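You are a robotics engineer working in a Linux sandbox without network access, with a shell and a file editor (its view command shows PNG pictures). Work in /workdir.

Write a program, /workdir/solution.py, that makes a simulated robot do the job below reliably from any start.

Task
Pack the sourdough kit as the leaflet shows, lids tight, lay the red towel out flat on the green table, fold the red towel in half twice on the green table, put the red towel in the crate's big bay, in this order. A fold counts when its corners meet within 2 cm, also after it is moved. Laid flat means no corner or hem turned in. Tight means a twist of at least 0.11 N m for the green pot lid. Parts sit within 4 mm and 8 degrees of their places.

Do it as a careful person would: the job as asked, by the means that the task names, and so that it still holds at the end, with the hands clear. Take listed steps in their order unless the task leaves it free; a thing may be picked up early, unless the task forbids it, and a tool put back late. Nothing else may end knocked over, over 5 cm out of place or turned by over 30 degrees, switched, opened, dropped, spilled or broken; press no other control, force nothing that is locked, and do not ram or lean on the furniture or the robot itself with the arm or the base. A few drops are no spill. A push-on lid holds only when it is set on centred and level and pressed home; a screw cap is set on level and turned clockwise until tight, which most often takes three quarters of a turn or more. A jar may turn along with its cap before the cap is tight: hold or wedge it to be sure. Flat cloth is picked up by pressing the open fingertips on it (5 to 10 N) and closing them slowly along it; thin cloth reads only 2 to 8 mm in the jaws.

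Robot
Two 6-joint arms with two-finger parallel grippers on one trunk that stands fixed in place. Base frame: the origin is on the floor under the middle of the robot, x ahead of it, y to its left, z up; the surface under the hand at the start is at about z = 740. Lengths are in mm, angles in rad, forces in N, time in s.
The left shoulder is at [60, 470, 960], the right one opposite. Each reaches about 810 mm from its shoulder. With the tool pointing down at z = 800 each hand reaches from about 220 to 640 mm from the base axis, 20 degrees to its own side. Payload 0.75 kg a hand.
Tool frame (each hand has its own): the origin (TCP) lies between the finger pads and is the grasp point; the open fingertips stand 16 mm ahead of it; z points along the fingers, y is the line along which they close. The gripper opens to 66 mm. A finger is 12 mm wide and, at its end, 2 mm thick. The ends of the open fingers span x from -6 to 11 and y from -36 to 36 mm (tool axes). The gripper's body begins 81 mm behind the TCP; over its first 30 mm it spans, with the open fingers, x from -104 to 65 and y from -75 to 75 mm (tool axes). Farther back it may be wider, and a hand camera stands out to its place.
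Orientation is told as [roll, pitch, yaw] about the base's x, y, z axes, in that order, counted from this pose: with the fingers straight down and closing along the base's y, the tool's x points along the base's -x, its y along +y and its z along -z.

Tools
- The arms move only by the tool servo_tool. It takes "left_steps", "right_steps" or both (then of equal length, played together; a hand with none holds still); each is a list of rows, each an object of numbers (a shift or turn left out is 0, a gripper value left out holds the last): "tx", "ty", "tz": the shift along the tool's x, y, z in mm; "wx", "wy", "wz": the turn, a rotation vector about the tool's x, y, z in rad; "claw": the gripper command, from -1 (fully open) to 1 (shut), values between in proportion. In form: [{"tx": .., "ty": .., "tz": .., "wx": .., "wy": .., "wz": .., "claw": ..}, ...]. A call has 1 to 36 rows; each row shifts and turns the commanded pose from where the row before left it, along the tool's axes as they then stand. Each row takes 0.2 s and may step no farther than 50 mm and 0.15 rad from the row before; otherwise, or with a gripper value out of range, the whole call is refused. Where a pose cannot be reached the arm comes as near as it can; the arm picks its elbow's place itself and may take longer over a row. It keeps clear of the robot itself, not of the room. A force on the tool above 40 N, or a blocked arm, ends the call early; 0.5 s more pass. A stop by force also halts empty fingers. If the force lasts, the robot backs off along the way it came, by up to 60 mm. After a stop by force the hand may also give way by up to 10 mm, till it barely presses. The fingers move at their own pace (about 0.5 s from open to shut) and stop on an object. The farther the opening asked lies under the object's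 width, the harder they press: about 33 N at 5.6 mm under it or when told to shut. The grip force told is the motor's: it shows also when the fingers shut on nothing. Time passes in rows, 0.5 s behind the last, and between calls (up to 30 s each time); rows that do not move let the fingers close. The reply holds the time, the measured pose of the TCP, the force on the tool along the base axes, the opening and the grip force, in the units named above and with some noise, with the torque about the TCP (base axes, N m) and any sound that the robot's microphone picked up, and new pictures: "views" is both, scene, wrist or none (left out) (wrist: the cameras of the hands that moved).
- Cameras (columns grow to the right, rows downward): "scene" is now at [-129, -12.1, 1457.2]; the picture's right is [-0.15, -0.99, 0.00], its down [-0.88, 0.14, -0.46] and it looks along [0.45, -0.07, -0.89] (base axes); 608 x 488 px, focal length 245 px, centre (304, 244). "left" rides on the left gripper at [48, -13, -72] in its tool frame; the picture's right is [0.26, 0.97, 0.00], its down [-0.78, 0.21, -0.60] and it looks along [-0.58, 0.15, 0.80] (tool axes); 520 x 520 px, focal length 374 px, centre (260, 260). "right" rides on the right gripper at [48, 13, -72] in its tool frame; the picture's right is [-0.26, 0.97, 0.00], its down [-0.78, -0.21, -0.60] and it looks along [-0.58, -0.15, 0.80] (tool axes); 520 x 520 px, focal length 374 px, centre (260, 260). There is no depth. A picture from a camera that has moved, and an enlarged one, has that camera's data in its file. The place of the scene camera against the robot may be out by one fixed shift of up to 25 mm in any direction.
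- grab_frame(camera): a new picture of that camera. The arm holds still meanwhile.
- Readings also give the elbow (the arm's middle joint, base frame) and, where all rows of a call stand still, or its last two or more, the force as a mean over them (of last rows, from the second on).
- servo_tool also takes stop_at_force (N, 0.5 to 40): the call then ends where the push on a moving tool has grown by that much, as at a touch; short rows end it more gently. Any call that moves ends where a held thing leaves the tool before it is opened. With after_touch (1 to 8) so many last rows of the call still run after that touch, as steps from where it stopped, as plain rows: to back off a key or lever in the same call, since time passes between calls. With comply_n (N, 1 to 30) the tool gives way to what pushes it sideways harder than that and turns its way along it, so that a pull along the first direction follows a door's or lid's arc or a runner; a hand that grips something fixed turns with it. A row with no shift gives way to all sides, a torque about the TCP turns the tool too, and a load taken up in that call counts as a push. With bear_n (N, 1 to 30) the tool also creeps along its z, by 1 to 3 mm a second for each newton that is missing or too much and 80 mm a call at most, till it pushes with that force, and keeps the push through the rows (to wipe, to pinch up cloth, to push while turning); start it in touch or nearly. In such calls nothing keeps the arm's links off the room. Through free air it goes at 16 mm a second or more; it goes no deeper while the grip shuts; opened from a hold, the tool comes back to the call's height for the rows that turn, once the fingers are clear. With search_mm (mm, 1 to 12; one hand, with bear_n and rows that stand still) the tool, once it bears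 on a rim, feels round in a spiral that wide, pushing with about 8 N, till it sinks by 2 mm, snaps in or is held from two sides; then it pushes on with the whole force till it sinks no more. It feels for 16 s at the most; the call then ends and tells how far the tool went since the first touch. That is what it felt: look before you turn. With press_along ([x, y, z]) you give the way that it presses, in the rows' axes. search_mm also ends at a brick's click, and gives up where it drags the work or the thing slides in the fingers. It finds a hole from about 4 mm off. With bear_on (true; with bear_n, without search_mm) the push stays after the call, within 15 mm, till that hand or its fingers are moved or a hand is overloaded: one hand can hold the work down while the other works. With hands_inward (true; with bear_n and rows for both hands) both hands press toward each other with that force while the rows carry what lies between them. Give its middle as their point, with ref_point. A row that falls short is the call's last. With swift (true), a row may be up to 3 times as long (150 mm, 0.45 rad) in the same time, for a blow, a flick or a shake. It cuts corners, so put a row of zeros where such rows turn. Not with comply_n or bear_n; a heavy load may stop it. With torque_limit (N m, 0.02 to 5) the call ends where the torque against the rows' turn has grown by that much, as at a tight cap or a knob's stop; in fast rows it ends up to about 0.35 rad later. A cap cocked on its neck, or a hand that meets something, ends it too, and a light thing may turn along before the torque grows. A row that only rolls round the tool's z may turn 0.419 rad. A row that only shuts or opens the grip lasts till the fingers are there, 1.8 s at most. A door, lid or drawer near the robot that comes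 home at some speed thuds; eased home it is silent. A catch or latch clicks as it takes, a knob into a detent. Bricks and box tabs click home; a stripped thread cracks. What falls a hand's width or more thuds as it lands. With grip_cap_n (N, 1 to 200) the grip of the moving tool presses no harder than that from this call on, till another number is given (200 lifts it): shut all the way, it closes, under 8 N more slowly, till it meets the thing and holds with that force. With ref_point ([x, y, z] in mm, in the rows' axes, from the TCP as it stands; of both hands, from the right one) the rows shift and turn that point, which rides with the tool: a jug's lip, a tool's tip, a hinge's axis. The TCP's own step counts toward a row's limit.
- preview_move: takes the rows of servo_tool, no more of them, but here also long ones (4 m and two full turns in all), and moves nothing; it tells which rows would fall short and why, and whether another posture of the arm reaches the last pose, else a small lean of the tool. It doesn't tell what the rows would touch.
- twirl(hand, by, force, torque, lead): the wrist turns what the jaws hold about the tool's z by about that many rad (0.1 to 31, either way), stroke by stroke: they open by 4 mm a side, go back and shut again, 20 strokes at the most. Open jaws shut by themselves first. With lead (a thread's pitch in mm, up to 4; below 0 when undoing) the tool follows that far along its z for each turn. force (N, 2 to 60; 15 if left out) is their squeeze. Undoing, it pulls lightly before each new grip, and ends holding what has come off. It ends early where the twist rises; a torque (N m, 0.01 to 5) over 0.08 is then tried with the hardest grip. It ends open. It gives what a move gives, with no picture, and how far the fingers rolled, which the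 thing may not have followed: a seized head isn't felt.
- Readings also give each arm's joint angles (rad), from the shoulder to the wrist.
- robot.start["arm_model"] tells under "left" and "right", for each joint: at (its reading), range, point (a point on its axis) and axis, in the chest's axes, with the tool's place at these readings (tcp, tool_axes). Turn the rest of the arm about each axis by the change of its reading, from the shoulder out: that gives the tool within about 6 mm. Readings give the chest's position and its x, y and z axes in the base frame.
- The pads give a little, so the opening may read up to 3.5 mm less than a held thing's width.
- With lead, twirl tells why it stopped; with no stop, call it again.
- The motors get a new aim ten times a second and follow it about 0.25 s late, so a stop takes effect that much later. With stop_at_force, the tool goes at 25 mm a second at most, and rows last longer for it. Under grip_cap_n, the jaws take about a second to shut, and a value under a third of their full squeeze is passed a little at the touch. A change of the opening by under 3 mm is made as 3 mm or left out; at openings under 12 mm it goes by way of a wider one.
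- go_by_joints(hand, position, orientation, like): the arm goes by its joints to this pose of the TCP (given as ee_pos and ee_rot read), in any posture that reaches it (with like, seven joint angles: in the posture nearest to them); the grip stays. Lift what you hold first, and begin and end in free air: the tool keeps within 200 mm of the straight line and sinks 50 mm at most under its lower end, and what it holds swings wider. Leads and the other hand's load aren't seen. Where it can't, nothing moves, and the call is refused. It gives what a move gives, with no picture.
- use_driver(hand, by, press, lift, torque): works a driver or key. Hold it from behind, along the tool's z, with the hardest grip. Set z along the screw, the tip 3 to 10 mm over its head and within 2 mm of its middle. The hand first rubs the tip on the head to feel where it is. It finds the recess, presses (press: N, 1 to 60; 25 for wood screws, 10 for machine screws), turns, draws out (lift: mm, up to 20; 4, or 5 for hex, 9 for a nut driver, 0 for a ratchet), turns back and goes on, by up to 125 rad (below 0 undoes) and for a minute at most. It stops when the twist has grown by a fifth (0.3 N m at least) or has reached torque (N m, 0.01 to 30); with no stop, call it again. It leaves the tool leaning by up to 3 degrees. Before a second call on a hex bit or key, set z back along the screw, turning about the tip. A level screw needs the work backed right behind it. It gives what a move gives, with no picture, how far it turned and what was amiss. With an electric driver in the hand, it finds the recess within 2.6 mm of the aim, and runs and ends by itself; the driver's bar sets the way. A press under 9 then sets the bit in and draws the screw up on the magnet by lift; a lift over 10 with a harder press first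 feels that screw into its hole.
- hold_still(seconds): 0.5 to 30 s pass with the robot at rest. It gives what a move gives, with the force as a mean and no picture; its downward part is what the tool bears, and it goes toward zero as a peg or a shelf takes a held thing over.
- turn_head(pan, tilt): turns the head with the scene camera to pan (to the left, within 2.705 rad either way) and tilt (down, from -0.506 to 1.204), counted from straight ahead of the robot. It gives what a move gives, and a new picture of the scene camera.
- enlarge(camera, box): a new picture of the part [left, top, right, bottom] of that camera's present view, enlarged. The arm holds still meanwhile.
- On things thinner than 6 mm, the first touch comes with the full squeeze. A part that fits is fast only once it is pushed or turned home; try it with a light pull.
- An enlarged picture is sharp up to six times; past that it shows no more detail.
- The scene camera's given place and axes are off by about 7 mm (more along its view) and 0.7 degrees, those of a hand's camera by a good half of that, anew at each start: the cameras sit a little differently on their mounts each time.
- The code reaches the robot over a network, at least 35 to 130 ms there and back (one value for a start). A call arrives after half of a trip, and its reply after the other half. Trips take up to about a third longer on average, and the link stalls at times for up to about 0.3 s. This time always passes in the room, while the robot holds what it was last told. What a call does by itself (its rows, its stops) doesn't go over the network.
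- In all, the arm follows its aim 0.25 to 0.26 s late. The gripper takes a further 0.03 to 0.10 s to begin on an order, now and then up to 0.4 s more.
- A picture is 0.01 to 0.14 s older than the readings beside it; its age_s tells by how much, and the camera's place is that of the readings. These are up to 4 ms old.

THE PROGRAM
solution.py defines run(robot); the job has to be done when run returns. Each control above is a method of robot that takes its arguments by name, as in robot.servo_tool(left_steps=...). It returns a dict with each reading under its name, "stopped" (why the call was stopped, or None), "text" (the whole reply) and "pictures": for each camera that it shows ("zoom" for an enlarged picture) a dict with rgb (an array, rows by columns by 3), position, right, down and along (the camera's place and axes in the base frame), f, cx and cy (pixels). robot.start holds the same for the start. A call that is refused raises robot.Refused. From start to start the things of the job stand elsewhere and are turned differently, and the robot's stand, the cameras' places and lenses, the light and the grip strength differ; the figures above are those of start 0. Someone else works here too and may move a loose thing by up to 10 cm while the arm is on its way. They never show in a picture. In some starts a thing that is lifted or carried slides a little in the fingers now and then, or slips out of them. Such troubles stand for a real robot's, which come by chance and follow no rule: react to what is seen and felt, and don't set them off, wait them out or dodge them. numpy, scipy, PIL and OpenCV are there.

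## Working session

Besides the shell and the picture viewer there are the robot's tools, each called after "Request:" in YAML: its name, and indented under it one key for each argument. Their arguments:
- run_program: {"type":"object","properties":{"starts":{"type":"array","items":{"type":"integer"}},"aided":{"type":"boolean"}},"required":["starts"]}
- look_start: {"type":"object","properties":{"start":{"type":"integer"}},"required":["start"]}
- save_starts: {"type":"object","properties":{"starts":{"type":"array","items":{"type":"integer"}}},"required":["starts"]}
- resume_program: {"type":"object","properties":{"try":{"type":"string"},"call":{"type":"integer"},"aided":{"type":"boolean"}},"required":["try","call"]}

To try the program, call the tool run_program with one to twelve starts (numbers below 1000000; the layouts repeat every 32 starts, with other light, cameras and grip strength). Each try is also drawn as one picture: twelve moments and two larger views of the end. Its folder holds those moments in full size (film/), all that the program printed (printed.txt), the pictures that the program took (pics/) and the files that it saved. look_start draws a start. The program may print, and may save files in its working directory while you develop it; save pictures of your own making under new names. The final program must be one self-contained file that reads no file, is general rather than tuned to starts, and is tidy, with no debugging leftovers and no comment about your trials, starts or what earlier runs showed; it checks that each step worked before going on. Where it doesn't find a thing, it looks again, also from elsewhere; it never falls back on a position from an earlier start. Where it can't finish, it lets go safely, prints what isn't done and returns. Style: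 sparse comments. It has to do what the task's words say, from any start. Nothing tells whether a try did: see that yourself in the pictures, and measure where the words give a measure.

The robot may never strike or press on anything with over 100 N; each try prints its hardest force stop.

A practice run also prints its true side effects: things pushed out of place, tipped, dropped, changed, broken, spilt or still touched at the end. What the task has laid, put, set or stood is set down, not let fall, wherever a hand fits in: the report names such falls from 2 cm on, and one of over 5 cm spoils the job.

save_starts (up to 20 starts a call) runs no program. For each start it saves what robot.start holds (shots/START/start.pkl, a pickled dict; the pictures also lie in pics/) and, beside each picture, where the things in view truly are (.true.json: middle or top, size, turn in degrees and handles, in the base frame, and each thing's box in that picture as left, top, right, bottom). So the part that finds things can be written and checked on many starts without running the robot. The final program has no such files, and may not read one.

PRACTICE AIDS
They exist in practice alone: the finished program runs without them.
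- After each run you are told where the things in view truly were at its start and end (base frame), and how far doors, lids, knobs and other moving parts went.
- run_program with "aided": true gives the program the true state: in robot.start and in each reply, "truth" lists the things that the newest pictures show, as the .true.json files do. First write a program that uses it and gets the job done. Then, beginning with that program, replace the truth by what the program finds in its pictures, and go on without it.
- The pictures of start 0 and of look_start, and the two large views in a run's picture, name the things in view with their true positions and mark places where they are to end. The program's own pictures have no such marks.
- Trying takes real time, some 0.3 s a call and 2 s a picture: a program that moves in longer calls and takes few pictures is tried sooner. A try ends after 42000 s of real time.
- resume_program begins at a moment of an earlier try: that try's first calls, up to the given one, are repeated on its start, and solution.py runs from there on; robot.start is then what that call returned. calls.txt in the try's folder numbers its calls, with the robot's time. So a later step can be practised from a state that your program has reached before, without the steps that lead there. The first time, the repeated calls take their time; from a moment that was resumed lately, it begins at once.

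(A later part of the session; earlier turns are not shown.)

View /workdir/v/a.png

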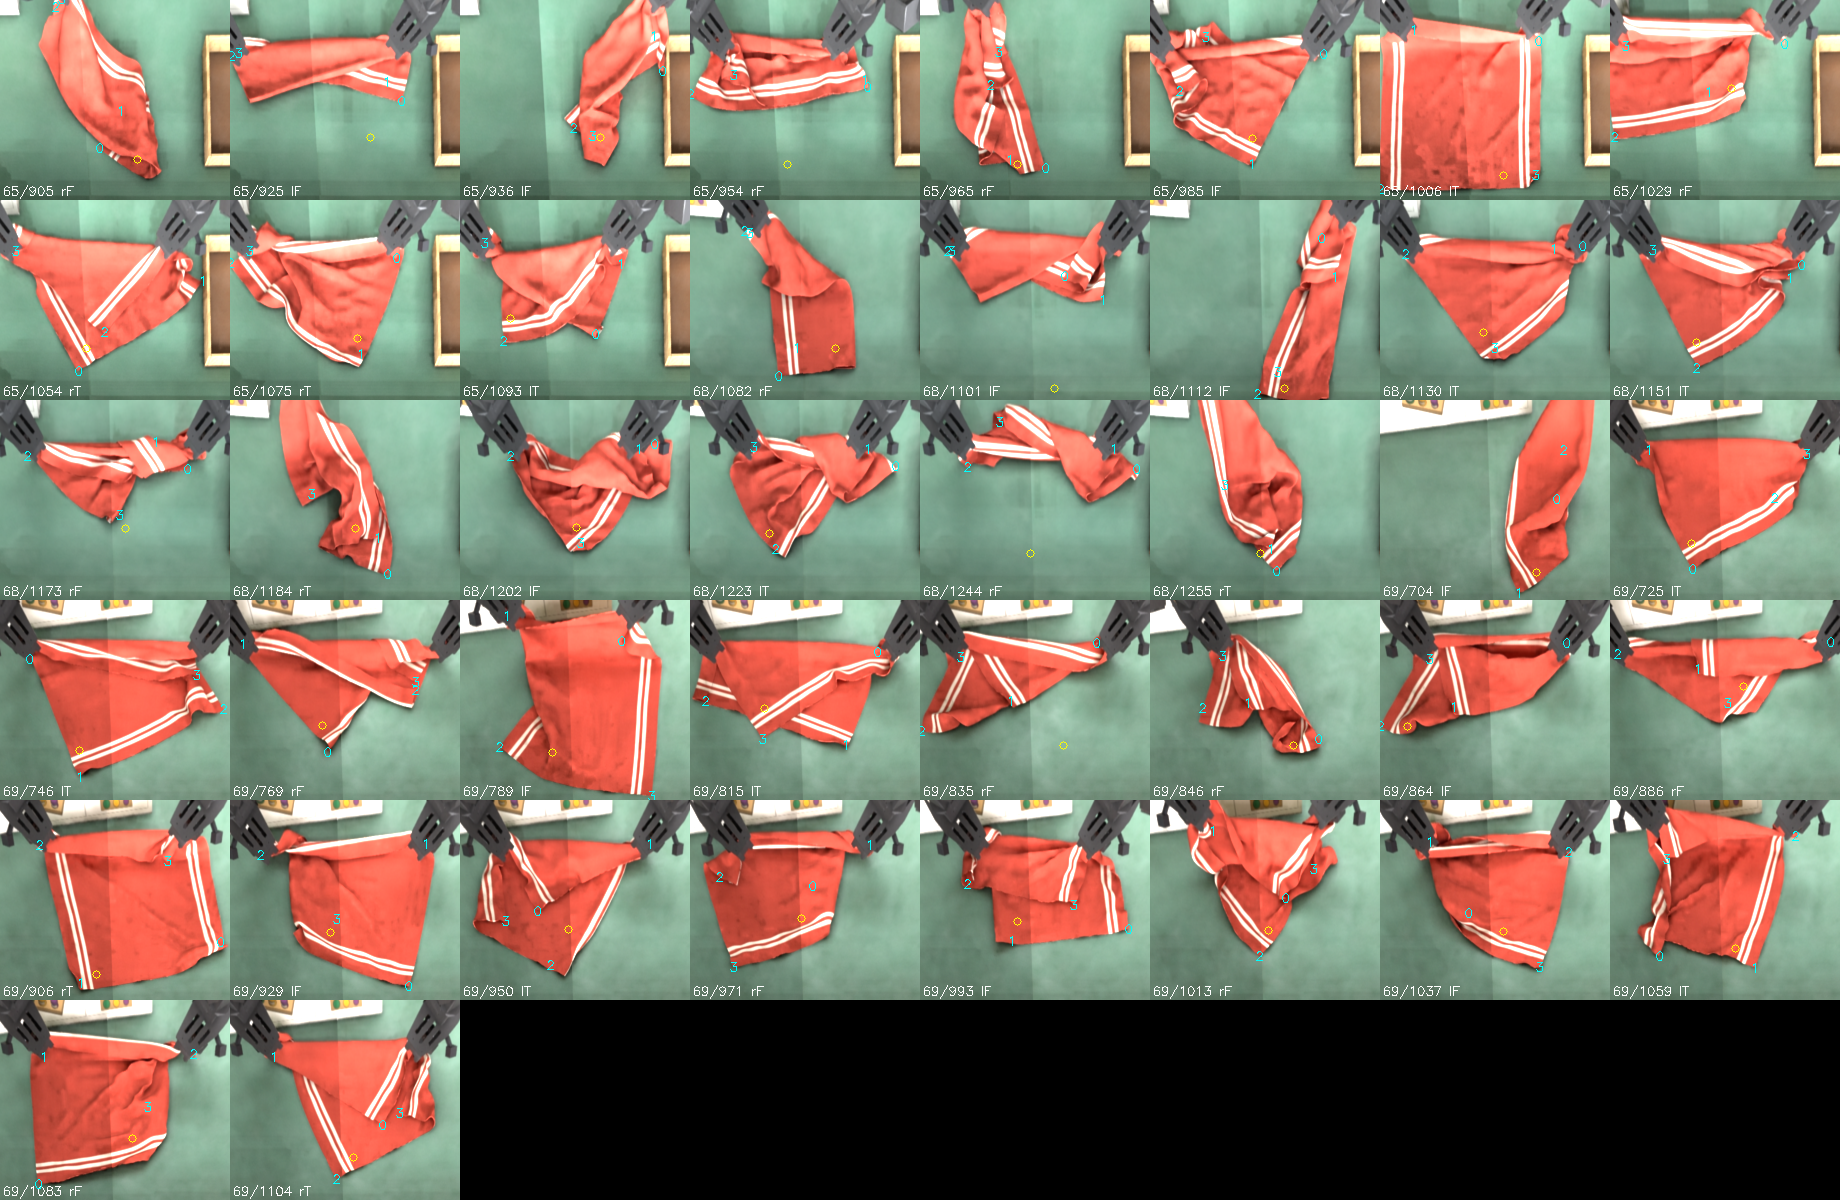

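```bash
cd /workdir; wc -l src/*; cat src/75_fold.py
```

```text
    95 src/10_geom.py
   400 src/20_view.py
    40 src/30_kin.py
   271 src/40_rig.py
   340 src/50_scene.py
    88 src/55_plan.py
   529 src/60_kit.py
   150 src/70_towel.py
   592 src/75_fold.py
    52 src/90_run.py
  2557 total
# ---------------------------------------------------------------- handling the towel

GAPE = 50.0
ONE_LAYER, TWO_LAYERS = 0.8, 2.75  # the least widths of pinches
Grasp = collections.namedtuple('Grasp', 'point way play')  # the fingers close along way, give or take play degrees


def tip_grasp(tip):
    """A pinch with the outer fingertip just inside the tip; at a true corner it closes across the long hem."""
    if tip.hem is None:
        return Grasp(tip.point - (GAPE / 2 + 10) * tip.out, -tip.out, 40 if tip.angle < 75 * DEG else 90)
    side = -np.sqrt(2) * tip.out - tip.hem
    way = unit(side + 0.18 * tip.hem)
    return Grasp(tip.point + 14 * tip.hem + 6 * side + GAPE / 2 * way, way, 20)


def limb(arm, T):
    """Points of the hand and the forearm."""
    q = arm.joints(T)
    elbow = arm.shoulder + spin(q[0] * Z) @ spin(q[1] * Y) @ UPPER
    core = np.vstack([np.linspace(carry(T, -110 * Z), wrist(T), 4), np.linspace(wrist(T), elbow, 10)])
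    return np.vstack([carry(T, hand_points(GAPE))] + [core + 35 * way for way in (X, Y, Z, -X, -Y, -Z)])


class Hands:
    """Pinches, carries and lets go of cloth."""

    def __init__(self, rig, scene):
        self.rig, self.scene = rig, scene
        self.holding = []  # the latest last

    def span(self):
        return norm(self.holding[0].tip - self.holding[-1].tip)

    def move(self, *legs, speed=210.0, rest=0):
        arrived = self.rig.go(*legs, speed=speed, rest=rest, touching=len(legs[0]) > 1)
        log('  moved', arrived, [(arm.side, arm.miss(T), arm.width, int(180 - tilt(T) / DEG), self.rig.reply[arm.side + '_ft_force']) for arm, T in legs[-1].items()])  #DBG
        if not arrived:
            self.jaws(self.holding, [0])
        if any(arm.width < ONE_LAYER for arm in self.holding):
            raise Trouble('the towel slipped out of the fingers')
        if not arrived:
            self.rig.go(legs[-1], speed=speed / 2)

    def jaws(self, arms, widths, shifts=None):
        """Takes the fingers through the widths, briskly if the hands shift meanwhile; tells whether they got to the end."""
        rows = {arm: [{'claw': float(1 - 2 * width / OPEN)} for width in widths] for arm in arms}
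        for arm, shift in (shifts or {}).items():
            path = [shifted(arm.aim, (k + 1) / len(widths) * shift) for k in range(len(widths))]
            for row, step in zip(rows[arm], arm.rows(path)):
                row.update(step)
        return self.rig.play(rows)

    def bear(self, poses, force):
        self.rig.follow({arm: arm.path(shifted(T, 8 * Z), 90) + arm.path(arm.pressing(force, T), 70, shifted(T, 8 * Z))
                         for arm, T in poses.items()}, touching=True)

    def approach(self, poses, gape):
        if any(arm.strain(T) > 1.1 for arm, T in poses.items()):
            raise Trouble('the towel cannot be reached')
        self.jaws(poses, [gape])
        Relief(self.scene, 'towel').travel({arm: shifted(T, 40 * Z) for arm, T in poses.items()}, 0)

    def level(self):
        """Touches the table with each fingertip, to learn at which roll both bear alike."""
        relief, poses, heights = Relief(self.scene), {}, []
        for arm in self.rig.arms:
            spots = [pose([x, arm.sign * y, TABLE], downward(-arm.sign * 60 * DEG)) @ pose(-TIP)
                     for x in range(350, 540, 30) for y in range(120, 440, 30) if abs(arm.sign * y - self.scene.table.foot[1]) < 540]
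            poses[arm] = min(spots, key=lambda T: relief.cost(arm, shifted(T, Z), hand_points(OPEN)))
        self.jaws(poses, [OPEN])
        relief.travel({arm: shifted(T, 20 * Z) for arm, T in poses.items()}, 0)
        for side in (1, -1):
            tip = TIP + side * (OPEN / 2 + 2) * Y
            self.bear({arm: T @ pose(tip, spin(side * 3 * DEG * X)) @ pose(-tip) for arm, T in poses.items()}, 9)
            heights.append([carry(arm.tool, tip)[2] for arm in poses])
        for arm, roll in zip(poses, np.subtract(*heights) / (OPEN + 4)):
            log('level', arm.side, '%.2f' % (roll / DEG), heights, arm.tip)  #DBG
            arm.correct_roll(roll * (abs(roll) < 1.5 * DEG))
        self.withdraw(poses, 130)

    def gather(self, poses, ways, gape, force):
        """The outer fingertips gather the cloth along the ways, or with no way both do, slowly."""
        shut = {arm: shifted(T, gape / 2 * ways[arm]) for arm, T in poses.items()}
        for _ in range(3):
            shifts = {arm: gape / 2 * ways[arm] for arm in poses if ways[arm].any()}
            self.bear({arm: shifted(T, -shifts.get(arm, 0)) for arm, T in shut.items()}, force)
            if self.jaws(poses, np.linspace(gape, 0, 2 + int(gape / (5 if shifts else 9)))[1:], shifts):
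                break
            gape = max(arm.width for arm in poses)
        else:
            self.jaws(poses, [0])
        for arm, T in shut.items(): log('pinch', arm.side, carry(T, TIP), 'lean %.0f' % (180 - tilt(T) / DEG), arm.miss(T), arm.width, gape, force)  #DBG
        return shut

    def pinch(self, poses, ways, gape, doubled=False):
        """Tells whether all hands caught cloth. To catch both layers of doubled cloth takes a firmer push."""
        thin = poses
        for again, force in enumerate((20, 23, 26) if doubled else (9,)):
            if again:
                self.bear(thin, 12)
                self.jaws(thin, np.linspace(12, gape, 4))
            shut = self.gather(thin, ways, gape, force)
            self.rig.go({arm: shifted(T, 12 * Z) for arm, T in shut.items()}, speed=50)
            log('  raised', [(arm.side, arm.width) for arm in poses])  #DBG
            thin = {arm: T for arm, T in poses.items() if arm.width < (TWO_LAYERS + 0.2 if doubled else ONE_LAYER)}
            if not thin:
                break
        self.holding += poses
        return not thin

    def smooth_out(self, poses, ways, gape, pull=0):
        """Opens the fingers while they bear down, the outer ones against the ways, which spreads the pleats again.

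        Before that they draw the cloth between the hands taut by pull."""
        self.bear(poses, 6)
        if pull:
            self.rig.follow({arm: arm.path(arm.pressing(6, shifted(T, -pull * ways[arm])), 40, arm.aim)
                             for arm, T in poses.items()}, touching=True)
            log('  pulled', pull, [(arm.side, arm.miss(T)) for arm, T in poses.items()])  #DBG
        self.jaws(poses, np.linspace(12, gape, 6), {arm: -(gape / 2 + 4) * way for arm, way in ways.items()})
        log('  smoothed', [(arm.side, arm.miss(T), arm.width) for arm, T in poses.items()])  #DBG
        self.withdraw(poses)

    def slip_off(self, way, by=18):
        """The leading fingers open a little, and the others tip the pleat over that way."""
        self.jaws(self.holding, (12, 16, 16), {arm: 5 * way for arm in self.holding})
        self.rig.go({arm: shifted(arm.tool, 9 * Z) for arm in self.holding})
        self.jaws(self.holding, (20, 25, 30), {arm: (by + 7) * way for arm in self.holding})
        self.jaws(self.holding, (30, 30, GAPE), {arm: 40 * Z for arm in self.holding})
        self.withdraw(self.holding)

    def let_go(self, arms):
        """Lowers what these hands hold, and opens them there."""
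        relief, goals = Relief(self.scene, 'towel'), {}
        for arm in set(arms) & set(self.holding):
            room = -relief.depths(carry(arm.tool, hand_points(GAPE)))[2]
            if room > 30:
                goals[arm] = reaching(arm, arm.tip - (room - 15) * Z, arm.tool[:3, :3])
        if goals:
            self.rig.go(goals)
        self.jaws(arms, [GAPE])
        self.withdraw(arms)

    def withdraw(self, arms, rise=20):
        self.holding = [arm for arm in self.holding if arm not in arms]
        raised = {arm: shifted(arm.tool, rise * Z) for arm in arms}
        self.rig.go(raised, {arm: T @ pose(-40 * Z) for arm, T in raised.items()}, speed=130)
        self.rig.park(arms)


class Drape:
    """The towel as both hands hold it on a line, with cloth that long hanging from them.

    The line is given by its middle and by the bearing across it, away from the robot."""

    def __init__(self, hands, length, edge=0, gape=GAPE, doubled=False):
        self.hands, self.arms, self.gape, self.doubled = hands, hands.rig.arms, gape, doubled
        self.length, self.drop, self.edge = length, length + 12, edge
        self.middle = self.angle = self.span = None
        self.flung = False

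    def poses(self, middle, angle, wider=0):
        along = heading(angle + np.pi / 2)
        return {arm: self.hand(arm, middle + arm.sign * (self.span / 2 + wider) * along, angle) for arm in self.arms}

    def hand(self, arm, point, angle):
        """Close together the hands lean apart, the nearer one more. On the table the fingertips stay level."""
        lean = np.interp(self.span, (170, 290), (1, 0)) * (25 + 9 * arm.sign * np.sin(angle))
        yaw = angle - arm.sign * np.pi / 2
        R = spin(5 * DEG * self.edge * heading(angle - np.pi / 2)) @ downward(yaw, lean * DEG)
        if point[2] < TABLE + 4:
            return reaching(arm, point, R, 0, yaw + np.pi * (np.cos(yaw - arm.radial(point)) < 0), 0.88)
        spare = (30 if self.flung and point[2] > TABLE + 80 else 10) * heading(arm.radial(point))
        return shifted(reaching(arm, point + spare, R, 0, angle if self.flung else None, 0.8), -spare)

    def ways(self):
        return {arm: self.edge * heading(self.angle) for arm in self.arms}

    def approach(self, left, right):
        self.middle, self.span = np.r_[(left + right)[:2] / 2, TABLE + 2], max(norm(left - right), 130)
        self.angle = bearing(np.cross(left - right, Z))
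        if any(arm.strain(T) > 1.1 for arm, T in self.poses(self.middle, self.angle).items()):
            raise Trouble('the towel cannot be reached')
        self.hands.approach(self.poses(self.middle + 30 * Z, self.angle, 30 * (self.span < 250)), self.gape)

    def pick_up(self):
        poses, ways = self.poses(self.middle, self.angle), self.ways()
        self.hands.move({arm: shifted(T, 35 * Z) for arm, T in poses.items()}, speed=120)
        held = self.hands.pinch(poses, ways, self.gape, self.doubled)
        left, right = (carry(poses[arm], TIP) + self.gape / 2 * ways[arm] for arm in self.arms)
        self.middle, self.span = (left + right) / 2 + 12 * Z, norm(left - right)
        if held:
            self.span *= 1.022
            self.sweep(self.middle, self.angle, *[(0.3 * z * self.edge, z) for z in (70, self.drop + 40)])
        else:
            self.smooth_out()
        return held

    def sweep(self, origin, angle, *offsets, speed=150, rest=0):
        """Takes the line through places given by how far they lie behind and above the origin."""
        legs = []
        for behind, above in offsets:
            middle = origin + behind * heading(angle) + above * Z
            count = int(max(norm(middle - self.middle) / (0.2 * speed), abs(angle - self.angle) / 0.09)) + 2
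            legs += list(map(self.poses, np.linspace(self.middle, middle, count), np.linspace(self.angle, angle, count)))[1:]
            self.middle, self.angle = middle, angle
        self.hands.move(*legs, speed=240, rest=rest)

    def comb(self):
        """Draws the hanging cloth over the edge of the plate, so that all its hems curl away from the robot."""
        drop, back = self.drop, 10 * np.sqrt(self.drop - 25)
        snap(self.hands.rig, 'lifted')  #DBG
        self.sweep(np.array([PLATE[0], 0, PLATE[1]]), 0, (50, drop - 55), (-back, drop - 50), (20 - back, drop + 15), (90, drop + 15))

    def lay(self, end, angle, lead, edge=NEAR):
        """Lays the cloth down toward the end, where that edge is to be.

        It lands too far off by lead and is drawn up low over the ground, which makes all its layers taut."""
        drop = self.drop
        landing = [(drop - 22, drop + 55), (drop, drop + 40), (drop, drop + 7), (drop - 55, drop - 25),
                   (.45 * drop - 5, .63 * drop), (.18 * drop - 5, .33 * drop), (10, 24), (-2, 8), (-lead, 7)]
        landing = np.add(landing, (lead, 0)) * (edge, 1)
        self.sweep(end, angle, landing[0])
        self.sweep(end, angle, *landing[1:3], speed=100, rest=2)
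        snap(self.hands.rig, 'hung')  #DBG
        self.sweep(end, angle, *landing[3:], speed=120)
        snap(self.hands.rig, 'laid')  #DBG

    def fling(self, end):
        """Swings the cloth away and draws it briskly down to the end, so that all its layers land trailing."""
        swing = np.array([(50, 1.08), (155, 1.08), (260, 1.04), (142, .7), (42, .28), (15, .19)]) * (1, self.drop)
        self.flung = True
        self.sweep(end, 0, swing[0] + (0, 25), swing[0], rest=3)
        snap(self.hands.rig, 'hung')  #DBG
        middles = [end + (behind, 0, above) for behind, above in swing[1:]]
        legs = [self.poses(middle, 0) for middle in middles]
        self.hands.rig.follow({arm: [leg[arm] for leg in legs] for arm in self.arms}, touching=True, swift=True)
        log('  flung', self.hands.rig.reply['time_s'], [(arm.miss(T), arm.width) for arm, T in legs[-1].items()])  #DBG
        self.middle = middles[-1]
        self.sweep(end, 0, (4, 12), (-6, 7), speed=80)
        snap(self.hands.rig, 'laid')  #DBG

    def smooth_out(self):
        self.span -= 4
        self.hands.smooth_out(self.poses(np.r_[self.middle[:2], TABLE + 2], self.angle), self.ways(), self.gape)


class Sheet(Drape):
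    """The open towel, held by the corners of its near or its far edge. Far out the hands lean off the leaflet."""

    turned_over = False

    def hand(self, arm, point, angle):
        yaw = angle + arm.sign * self.edge * (135 if self.turned_over else 45) * DEG
        toward = yaw if self.edge == FAR and not self.turned_over else None
        return reaching(arm, point, downward(yaw), np.interp(point[0], (430, 520), (0, 22)), toward)

    def ways(self):
        return {arm: self.edge * heading(self.angle - arm.sign * self.edge * 45 * DEG) for arm in self.arms}

    def stretch(self):
        """Moves the hands apart till the hem holds them back."""
        while self.span < min(self.hands.span() + 8, LONG - 60):
            self.span += 12
            self.sweep(self.middle, self.angle, (0, 0))
        log('stretched', self.span, self.hands.span())  #DBG
        self.span = self.hands.span() + 2


class Folder:
    """Works in a lane of the table to the left of the crate; its origin is the middle of the flat towel's near hem."""

    def __init__(self, rig, scene):
        self.rig, self.scene, self.hands = rig, scene, Hands(rig, scene)
        self.folded = False  # its own corners then lie at the far left

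    @property
    def origin(self):
        crate = carry(self.scene.crate.T, CRATE_CORNERS)[:, 1].max()
< truncated lines 293-326 >
... == np.inf:
                    raise Trouble('the towel cannot be reached')
                ways[arm] = poses[arm][:3, 1] * np.sign(poses[arm][:3, 1] @ grasp.way)
            self.hands.approach(poses, gape)
            if self.hands.pinch(poses, ways, gape):
                return
            self.hands.let_go(poses)
        raise Trouble('the fingers miss the towel')

    def first_grip(self, outline):
        """The handiest tip."""
        relief = Relief(self.scene, 'towel')
        tips = sorted(outline.tips, key=lambda tip: tip.angle)[:3]
        tips += [outline.extreme(way)._replace(angle=np.pi, hem=None) for way in (Y, -Y, -X)]
        tips += [outline.extreme(unit(X + Y))._replace(angle=0)] * self.folded
        middle = outline.points.mean(0)
        tips += [Tip((middle + point) / 2 - 35 * X, -X, 2 * np.pi, None) for point in (middle, *outline.middles())]
        _, arm, tip = min(((self.pinching(arm, tip_grasp(tip), relief)[0] / 3 + tip.angle / DEG + 30 * (tip.hem is None)
                            + 100 * (tip.point[0] < 265), arm, tip) for arm in self.rig.arms for tip in tips), key=first)
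        return {arm: tip_grasp(tip)}

    def regrip(self, outline):
        """A hand that holds a long hem which lies on top keeps it, and the other hand takes its end.

        Failing that, the latest grip is kept, and the other hand takes the trailing corner on its side."""
        holding, span, relief = self.hands.holding, self.hands.span(), Relief(self.scene, 'towel')
        if 0 < span < LONG and outline.lies_open():
            return self.hands.let_go(self.rig.arms)
        other = dict(itertools.permutations(self.rig.arms))
        ends = [(outline.hem_end(keeper.tip), keeper) for keeper in holding]
        options = [(self.pinching(other[keeper], tip_grasp(end), relief)[0], end, keeper) for end, keeper in ends if end]
        _, end, keeper = min([(np.inf, None, holding[-1])] + options, key=first)
        arm = other[keeper]
        log('REGRIP', arm.side, bool(end), [int(min(o[0], 999)) for o in options])  #DBG
        if arm in holding:
            self.hands.let_go([arm])
            if not end and span < LONG and outline.area < 0.33:
                return
        self.pinch(lambda outline: {arm: tip_grasp(outline.hem_end(keeper.tip) or end if end else outline.trailing(arm))})

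    def hanging(self, x, ys, z, least=0):
        return {arm: reaching(arm, np.array([x, y, TABLE + max(z, 15)]), downward(-arm.sign * 50 * DEG), least)
                for arm, y in ys.items()}

    def stretch(self):
        """Moves the hands apart till the towel holds them back; returns their places across the lane."""
        middle, span = self.origin[1], max(self.hands.span(), 200)
        while span < 520:
            self.hands.move(self.hanging(430, {arm: middle + arm.sign * span / 2 for arm in self.rig.arms}, 420))
            if self.hands.span() < span - 8:
                break
            span += 20
        log('span', span, self.hands.span())  #DBG
        return {arm: middle + arm.sign * (self.hands.span() / 2 + 1) for arm in self.rig.arms}

    def hanging_length(self):
        try:
            outline, top = self.look(), self.hands.holding[0].tip
        except Trouble:
            return 200  # too short to hang into the picture
        eye, lowest = outline.view.eye, outline.extreme(-X).point
        bottom = eye + (lowest - eye) * (top[0] - 8 - eye[0]) / (lowest[0] - eye[0])
        log('length', top[2] - bottom[2], top)  #DBG
        return np.clip(top[2] - bottom[2], 150, 490)

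    def trail(self):
        """Lets the towel hang and draws it away over the table, so that its lowest part trails toward the robot."""
        holding, self.scene.towel[:] = self.hands.holding, 0
        top = max(arm.tip[2] for arm in holding) + 60
        self.hands.move({arm: reaching(arm, np.r_[arm.tip[:2], top], arm.tool[:3, :3]) for arm in holding})
        if len(holding) == 1:
            lanes = [{holding[0]: holding[0].sign * y} for y in (70, 0, 0, 40, 130)]
            self.hands.move(self.hanging(390, lanes.pop(0), 540), rest=3)
        else:
            lanes = [self.stretch()] * 4
        length = self.hanging_length()
        self.hands.move(self.hanging(232, lanes[0], length + 35), rest=3)
        self.hands.move(*[self.hanging(x, ys, length + z, 24)
                          for (x, z), ys in zip(((240, 15), (410, -65), (583, -290)), lanes[1:])], speed=160)

    def lift(self, drape, plan, height=2):
        """Lifts the towel by the two points that plan(outline, deeper) gives, farther in after each miss."""
        for deeper in (0, 2, 4, 6):
            outline = self.look(height)
            drape.approach(*plan(outline, deeper))
            if outline.has_moved(self.picture()):
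                log('MOVED')  #DBG
                self.rig.park()
            elif drape.pick_up():
                return drape
        raise Trouble('the fingers miss the towel')

    def spread(self, outline, held, edge):
        """Lifts the towel by the corners of one edge and lays it out so that they form that or the other edge."""
        def plan(outline, deeper):
            left, right = (tip.point for tip in outline.ends(held))
            along = (26 + deeper) * unit(left - right)
            return np.array([left - along, right + along]) + held * np.cross(along, Z)

        depth = SHORT if held == edge else np.clip(outline.sides[1::2].max(), SHORT - 50, SHORT)
        sheet = self.lift(Sheet(self.hands, depth - 44, held), plan)
        if outline.hem(held)[0] < LONG - 12:
            sheet.stretch()
        sheet.turned_over = held != edge
        if edge == NEAR:
            sheet.comb()
        sheet.lay(self.origin + (44 if edge == NEAR else depth - 44) * X, 0, 5, edge)
        if sheet.turned_over:
            self.hands.let_go(self.rig.arms)
        else:
            sheet.smooth_out()

    def iron(self, outline, corners, pull=0, height=2):
        """Strokes flat a corner for each hand: the inner fingertip pins the cloth, the outer one skims over it."""
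        relief, poses, ways = Relief(self.scene, 'towel'), {}, {}
        for k in corners:
            arm, corner, lack = self.rig.arms[k < 2], outline.corners[k], outline.lacks()[k]
            way = unit(outline.corners.mean(0) - corner)
            inside = np.clip(lack + max(44, lack + 8), 56, 130)
            cost, T = self.pinching(arm, Grasp(corner + (inside - 35) * way, way, 30), relief)
            if cost < np.inf and all(norm(gap(T, other)[:3]) > 220 for other in poses.values()):
                ways[arm] = way = unit(T[:3, 1] * (T[:3, 1] @ way))
                poses[arm] = pose(corner + inside * way, spin(3 * DEG * np.cross(Z, way)) @ T[:3, :3]) @ pose(-TIP)
        if not poses:
            return outline
        self.hands.approach(poses, 0)
        self.hands.smooth_out(poses, ways, 62, pull * (len(poses) == 2))
        return self.look(height)

    def smooth(self, outline, landed):
        """Irons the corners of the edge that landed last; a towel in shape is drawn taut and ironed crosswise."""
        if not outline.measures(LONG, SHORT, 32):
            return self.iron(outline, [k for k in ((0, 3) if landed == NEAR else (1, 2)) if outline.ears()[k]])
        for pair in ([0, 2], [1, 3]):
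            slack = np.hypot(LONG, SHORT) - norm(np.subtract(*outline.corners[pair]))
            lacks = outline.lacks()
            outline = self.iron(outline, pair, np.clip(slack / 2, 0, 12) + 5)
            outline = self.iron(outline, [k for k in pair if outline.ears()[k] and outline.lacks()[k] < lacks[k] - 5])
        return outline

    def neaten(self, outline):
        """Lifts the open towel by a sound edge and lays it out anew; tells whether it got flat.

        A corner that neither ironing nor combing brings out is tucked under, so the towel is then turned over."""
        moves = [(FAR, FAR)]
        while True:
            landed = -moves[-1][1]
            outline = self.smooth(outline, landed)
            ears = outline.ears()
            log('NEATEN', landed, ears, outline.is_whole(NEAR), outline.is_whole(FAR), '%.0f' % outline.hem(landed)[0], outline.is_flat())  #DBG
            if outline.is_flat() or len(moves) > 6 or outline.area < 0.55 or outline.hem(landed)[0] < 0.7 * LONG:
                return outline.is_flat()
            if outline.is_whole(NEAR) and not ears[[0, 3]].any() and moves[-2:] != [(NEAR, NEAR)] * 2:
                moves.append((NEAR, NEAR))
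            elif ears.any() and outline.measures(LONG, SHORT, 20) and moves[-1] != (FAR, NEAR):
                moves.append((FAR, NEAR))
            else:
                moves.append((landed, landed))
            log('SPREAD', {(1, 1): 'N', (-1, 1): 'X', (-1, -1): 'F'}[moves[-1]])  #DBG
            self.spread(outline, *moves[-1])
            outline = self.look()

    def flatten(self, deadline):
        setbacks = 0
        while self.rig.reply['time_s'] < deadline and setbacks < 5:
            try:
                outline = self.look()
                if self.hands.holding:
                    self.regrip(outline)
                elif outline.lies_open() and self.neaten(outline):
                    return
                else:
                    self.pinch(self.first_grip)
                setbacks, self.folded = 0, False
            except Trouble:
                log('TROUBLE', _sys.exc_info()[1])  #DBG
                keepers = [arm for arm in self.hands.holding if arm.width > ONE_LAYER and not setbacks][:1]
                self.hands.let_go([arm for arm in self.rig.arms if arm not in keepers])
                setbacks += 1
                if not keepers:
                    self.scene.survey()
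            while self.hands.holding:
                try:
                    self.trail()
                    break
                except Trouble:
                    log('TROUBLE', _sys.exc_info()[1])  #DBG
                    self.hands.let_go(sorted(self.hands.holding, key=lambda arm: arm.width)[:1])
        raise Trouble('the towel does not lie flat')

    def take_off_crate(self):
        """Moves the towel to the lane if it lies in or on the crate."""
        if (footprint(carry(self.scene.crate.T, 0.9 * CRATE_CORNERS)) * self.scene.towel > 0).sum() > 200:
            self.pinch(self.first_grip)
            arm = self.hands.holding[0]
            way = (min(arm.tip[0], 480), arm.tip[1], 200), (380, 0, 400), (400, 110, 200)
            self.hands.move(*[self.hanging(x, {arm: y}, z) for x, y, z in way])
            self.hands.let_go([arm])
            self.scene.survey()

    def halve(self, drape, sides, margins):
        """Lifts the towel by the middles of two sides, so that both halves hang.

        The half that will lie below goes round the fingertips, so it is given a little more length."""
        def plan(outline, deeper):
            left, right = outline.middles()[sides]
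            along = unit(left - right)
            return np.array([left - (margins[0] + deeper) * along, right + margins[1] * along]) + 6 * np.cross(along, Z)

        return self.lift(drape, plan, 3)

    def fold_lengthwise(self):
        """Leaves the doubled towel aslant, so that each hand reaches the middle of one long side."""
        x, angle = max(self.origin[0] + 52, 355), 25 * DEG
        drape = self.halve(Drape(self.hands, (SHORT - GAPE) / 2), [3, 1], (18, 18))
        drape.comb()
        drape.lay(np.array([x, 0.4 * x - 50, TABLE]) + GAPE / 2 * heading(angle), angle, 15)
        self.hands.slip_off(-heading(angle))
        self.folded = True
        outline = self.iron(self.look(4), [1, 2], height=4)
        log('fold1', np.int32(outline.stripe_depths(*outline.corners[[1, 2]])), outline.ears(), outline.is_whole(FAR))  #DBG
        if not outline.is_halved():
            raise Trouble('the first fold is uneven')

    def fold_across(self):
        """Leaves the new crease toward the robot."""
        drape = self.halve(Drape(self.hands, (LONG - GAPE) / 2, doubled=True), [2, 0], (24, 12))
        drape.comb()
        drape.fling(np.array([self.origin[0] + 42, 40, TABLE]))
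        both_layers = self.rig.left.width > TWO_LAYERS
        self.hands.slip_off(-X)
        if not (self.look(8).is_quartered(13) and both_layers):
            raise Trouble('the second fold is uneven')

    def towing(self, arm, T, way):
        """The tool poses that tow the folded towel, held at the edge that faces that way, over the wall into the bay."""
        C, angle, past = self.scene.crate.T, bearing(way), -np.inf
        axle, path = carry(T, TIP) - 130 * way, []
        while past < 196:
            turn = wrap(bearing(carry(C, (carry(inverse(C), axle)[1] - 110) * Y) - axle) - angle)
            angle += np.clip(turn, -0.1, 0.1)
            axle = axle + 14 * heading(angle) * (abs(turn) < 0.3)
            point = axle + 130 * heading(angle)
            past = 195 - carry(inverse(C), point)[1]
            point[2] = TABLE + np.interp(past, (-110, -30, 25, 80, 130, 196), (14, 85, 85, 52, 42, 13))
            path.append(reaching(arm, point, spin((angle - bearing(way)) * Z) @ T[:3, :3]))
        return path

    def tow(self, arm, outline, facing, deeper):
        """Pinches the middle of the crease that faces about that way, and tows the towel into the bay."""
        sides = zip(np.roll(outline.corners, 1, 0), outline.corners)
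        way, middle = max(((np.cross(unit(b - a), Z), (a + b) / 2) for a, b in sides), key=lambda side: side[0] @ facing)
        R = spin(8 * DEG * np.cross(Z, way)) @ downward(bearing(way) + np.pi / 2)
        T = reaching(arm, middle - (28 + deeper) * way - 12 * Z, R, 0, bearing(way) + np.pi / 2, 0.8)
        T = shifted(T, GAPE / 2 * way)
        self.hands.approach({arm: T}, GAPE)
        if outline.has_moved(self.picture()) or not self.hands.pinch({arm: T}, {arm: -way}, GAPE):
            raise Trouble('the fingers miss the folded towel')
        self.hands.move(*[{arm: T} for T in self.towing(arm, pose(arm.tip, R) @ pose(-TIP), way)], speed=160)
        snap(self.rig, 'towed')  #DBG
        self.hands.slip_off(-self.scene.crate.T[:3, 1], 12)

    def stow(self):
        arm, facing, self.folded = self.rig.right, -X, False
        for deeper in range(0, 10, 2):
            self.scene.survey()
            outline = self.look(14)
            in_bay = (np.abs(carry(inverse(self.scene.crate.T), outline.points) - Crate.BAY) < 135).all(1)
            if not outline.is_quartered(30 if in_bay.any() else 15) or in_bay.any() != in_bay.all():
                break
            if in_bay.all():
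                return
            try:
                self.tow(arm, outline, facing, deeper)
            except Trouble:
                log('TROUBLE', _sys.exc_info()[1])  #DBG
                facing = -arm.tool[:3, 1] if self.hands.holding else facing
                self.hands.let_go([arm])
        raise Trouble('the towel does not lie folded in the bay')
```

```bash
cd /workdir; cat src/70_towel.py; cat src/90_run.py
```

```text
# ---------------------------------------------------------------- seeing the towel

LONG, SHORT = 393.0, 353.0
STRIPES = 34.0  # their distance from the long hems
NEAR, FAR = 1, -1
Tip = collections.namedtuple('Tip', 'point out angle hem')


def quadrangle(points):
    """The near right, far right, far left and near left corner, from a line fitted to each side."""
    box = np.c_[cv2.boxPoints(cv2.minAreaRect(np.float32(points[:, :2]))), points[:4, 2]]
    box = box[np.argsort([bearing(corner - box.mean(0)) for corner in box])]
    lines = []
    for a, b in zip(np.roll(box, 1, 0), box):
        along, inward = unit(b - a), np.cross(Z, unit(b - a))
        s, depth = (points - a) @ along, (points - a) @ inward
        near = (np.abs(s / norm(b - a) - 0.5) < 0.38) & (depth < 0.4 * depth.max())
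        slope, offset = stats.siegelslopes(depth[near], s[near]) if near.sum() > 20 else (0, 0)
        normal = inward - slope * along
        lines.append(np.r_[normal[:2], -offset - normal @ a])
    meets = np.cross(lines, np.roll(lines, -1, 0))
    return np.c_[meets[:, :2] / meets[:, 2:], box[:, 2]]


class Outline:
    """The towel's outline in a scene picture, cast on the plane at z, and its pointed places."""

    def __init__(self, view, z=TABLE + 2):
        self.red = red = morph(view.tint('red') > 0.5, cv2.MORPH_OPEN, 1)
        pale = (view.tint('table') < 0.3) & (view.rgb[..., 1] > 0.9 * np.median(view.rgb[..., 1]))
        self.view, self.stripes = view, np.float32(pale & ~red & morph(red, cv2.MORPH_CLOSE, 14))
        patches = blobs(morph(red | (self.stripes > 0), cv2.MORPH_CLOSE, 4), 3000)
        if not patches:
            raise Trouble('the towel is not in view')
        pixels = max(cv2.findContours(np.uint8(patches[0]), cv2.RETR_EXTERNAL, cv2.CHAIN_APPROX_NONE)[0], key=len)
        points = ndimage.gaussian_filter1d(view.onto(pixels[:, 0], z), 1.5, axis=0, mode='wrap')
        run = np.r_[0, np.cumsum(norm(np.diff(points, axis=0), axis=1))]
        self.points = np.stack([np.interp(np.arange(0, run[-1], 2.0), run, column) for column in points.T], 1)
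        self.area = cv2.contourArea(np.float32(self.points[:, :2])) / (LONG * SHORT)
        self.corners = quadrangle(self.points)
        self.sides = norm(self.corners - np.roll(self.corners, 1, 0), axis=1)  # near, right, far, left
        before, after = (unit(np.roll(self.points, 18 * way, 0) - np.roll(self.points, 3 * way, 0)) for way in (1, -1))
        angles = np.arctan2(np.cross(after, before)[:, 2], (before * after).sum(1)) % (2 * np.pi)
        bulge = self.points - ndimage.gaussian_filter1d(self.points, 8, axis=0, mode='wrap')
        height = norm(bulge, axis=1) * (angles < 140 * DEG)
        peaks = (height > 2) & (height == ndimage.maximum_filter1d(height, 25, mode='wrap'))
        self.tips = [self.tip(k, -unit(before[k] + after[k]), angles[k]) for k in np.flatnonzero(peaks)]
        show_outline(view, self)  #DBG

    def tip(self, k, out, angle):
        """The stripes run beside the long hem, so they end in the other edge of a true corner."""
        inside = np.roll(self.points, -k, 0) - 9 * out
        before, after = (sample(self.stripes, self.view.project(inside[way * np.arange(4, 23)])).mean() for way in (-1, 1))
        is_corner = abs(before - after) > 0.15 and 60 * DEG < angle < 125 * DEG
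        hem = spin(np.sign(before - after) * 135 * DEG * Z) @ out if is_corner else None
        return Tip(self.points[k] + 1.5 * out, out, angle, hem)

    def extreme(self, way):
        """The tip that sticks out farthest that way."""
        point = self.points[(self.points @ way).argmax()]
        close = self.points[norm(self.points - point, axis=1) < 45]
        return min([tip for tip in self.tips if norm(tip.point - point) < 25]
                   + [Tip(point, unit(point - close.mean(0)), np.pi, None)], key=lambda tip: tip.angle)

    def trailing(self, arm):
        return self.extreme(unit([-1, 0.45 * arm.sign, 0]))

    def hem_end(self, hold):
        """The corner at the other end of the long hem that is held at that point, if its stripes show that it lies on top."""
        start, contour = self.view.onto(self.view.project(hold), self.points[0, 2]), np.float32(self.points[:, :2])
        for patch in blobs(morph(self.stripes, cv2.MORPH_CLOSE, 7), 1500):
            points = self.view.onto(np.argwhere(patch)[:, ::-1], start[2])
            far = norm(points - start, axis=1)
            end = points[far > far.max() - 5].mean(0)
            hem = unit(points[far > far.max() - 100].mean(0) - end)
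            spans = far.min() < min(130, far.max() - 170) and 250 < norm(end - hold) < 380
            if spans and hem @ unit(start - end) > 0.75 and end[0] < hold[0] - 90:
                side = min(np.cross(hem, (Z, -Z)), key=lambda side: cv2.pointPolygonTest(contour, (end + 70 * hem + 50 * side)[:2], True))
                corner = Tip(end + STRIPES * side - 2 * hem, unit(side - hem), np.pi / 2, hem)
                return corner if cv2.pointPolygonTest(contour, corner.point[:2], True) > -12 else corner._replace(point=end + 12 * side)

    def ends(self, edge):
        """The left and the right tip of the near or the far edge."""
        return [self.extreme(unit([-edge, side, 0])) for side in (1, -1)]

    def middles(self):
        """The places on the near, right, far and left side that lie halfway between the very tips of the corners."""
        before, after = (unit(self.corners - np.roll(self.corners, way, 0)) for way in (1, -1))
        tips = np.array([self.points[far > far.max() - 3].mean(0) for far in unit(before + after) @ self.points.T])
        halfway = (tips + np.roll(tips, 1, 0)) / 2
        edge = self.points[cKDTree(self.points).query(halfway, 21)[1]].mean(1)
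        return edge + ((halfway - edge) * before).sum(1, keepdims=True) * before

    def has_moved(self, view):
        return (morph(view.tint('red') > 0.5, cv2.MORPH_OPEN, 2) & ~morph(self.red, cv2.MORPH_DILATE, 6)).sum() > 800

    def stripe_depths(self, left, right):
        """How far the stripes lie behind the edge between the two points, at places along it; 0 where none show."""
        edge = self.points[cKDTree(self.points).query(np.linspace(left, right, 16)[1:-1])[1]]
        depths = np.arange(0, 80, 2.0)
        marks = sample(self.stripes, self.view.project(edge[:, None] + depths[:, None] * np.cross(unit(left - right), Z)))
        return (marks.sum(1) > 3) * (marks @ depths) / (marks.sum(1) + 1e-6)

    def hem(self, edge):
        """The length of that edge, and the depths of the stripes behind it."""
        left, right = (tip.point for tip in self.ends(edge)[::edge])
        return norm(left - right), self.stripe_depths(left, right)

    def lies_open(self):
        """Whether it is spread with a long hem toward the robot, turned in or not."""
        left, right = (tip.point for tip in self.ends(NEAR))
        length, depths = self.hem(NEAR)
        return self.area > 0.55 and length > max(0.7 * LONG, 2.4 * abs(left[0] - right[0])) and (depths > 0).mean() > 0.7

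    def is_whole(self, edge):
        """Whether that edge is a long hem in its full length."""
        length, depths = self.hem(edge)
        off = np.abs(depths - STRIPES)
        return abs(length - LONG) < 18 and (off < 9).mean() > 0.75 and (off[depths > 0] < 15).all()

    def lacks(self):
        """How far the cloth stays short of each corner."""
        return cKDTree(self.points).query(self.corners)[0]

    def ears(self):
        """Which corners are turned in."""
        tips = [self.extreme(unit(corner - self.corners.mean(0))) for corner in self.corners]
        return np.array([tip.angle for tip in tips]) / DEG + self.lacks() > 118

    def flaw(self):
        """How far it strays from a four-sided shape."""
        sides = np.vstack([np.linspace(a, b, 30) for a, b in zip(np.roll(self.corners, 1, 0), self.corners)])
        return cKDTree(self.points).query(sides)[0].max()

    def measures(self, width, depth, tolerance):
        return np.abs(self.sides - (width, depth, width, depth)).max() < tolerance

    def is_halved(self):
        """Layers that lie askew make the open side longer than the crease."""
        return (self.measures(LONG, SHORT / 2 - 3, 10) and self.flaw() < 16 and not self.ears()[1:3].any()
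                and self.is_whole(FAR))

    def is_quartered(self, play):
        """Halves that lie askew make it wider than the doubled towel."""
        width, length = sorted(cv2.minAreaRect(np.float32(self.points[:, :2]))[1])
        return width < SHORT / 2 + play and length < LONG / 2 + 10 + play and self.flaw() < 19 and self.area > 0.233

    def is_flat(self):
        return (self.measures(LONG, SHORT + 3, 15) and self.flaw() < 15 and not self.ears().any()
                and self.is_whole(NEAR) and self.is_whole(FAR))
# ---------------------------------------------------------------- the job

PATIENCE = 3000.0  # seconds after which the towel is not begun again


def put_towel_away(scene, packer, folder):
    """Begins again with laying the towel out whenever a later step comes out wrong."""
    with contextlib.suppress(Trouble):
        packer.set_rest_aside()
        folder.hands.level()
    deadline = scene.rig.reply['time_s'] + PATIENCE
    for tries_left in reversed(range(8)):
        try:
            folder.take_off_crate()
            packer.push_crate_aside()
            checkpoint(scene, 'aside')  #DBG
            folder.flatten(deadline)
            checkpoint(scene, 'flat')  #DBG
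            folder.fold_lengthwise()
            checkpoint(scene, 'fold1')  #DBG
            folder.fold_across()
            checkpoint(scene, 'fold2')  #DBG
            return folder.stow()
        except Trouble:
            log('TOWEL TROUBLE', _sys.exc_info()[1])  #DBG
            folder.hands.let_go(scene.rig.arms)
            scene.survey()
            if not tries_left:
                raise


def run(robot):
    rig = Rig(robot)
    scene = Scene(rig)
    packer, folder = Packer(rig, scene), Folder(rig, scene)
    undone = 'the kit is not packed, and the towel is not folded and put away'
    try:
        scene.survey()
        gauge(scene)  #DBG
        scene.calibrate()
        packer.pack()
        checkpoint(scene, 'packed')  #DBG
        undone = 'the towel is not folded and put away'
        put_towel_away(scene, packer, folder)
        print('Done: the kit is packed, and the folded towel lies in the bay.')
    except Trouble as trouble:
        print(f'Not done: {undone} ({trouble}).')
    try:
        packer.let_go()
        packer.put_rest_back()
    except Trouble as trouble:
        print(f'Not done: tidying up ({trouble}).')
```

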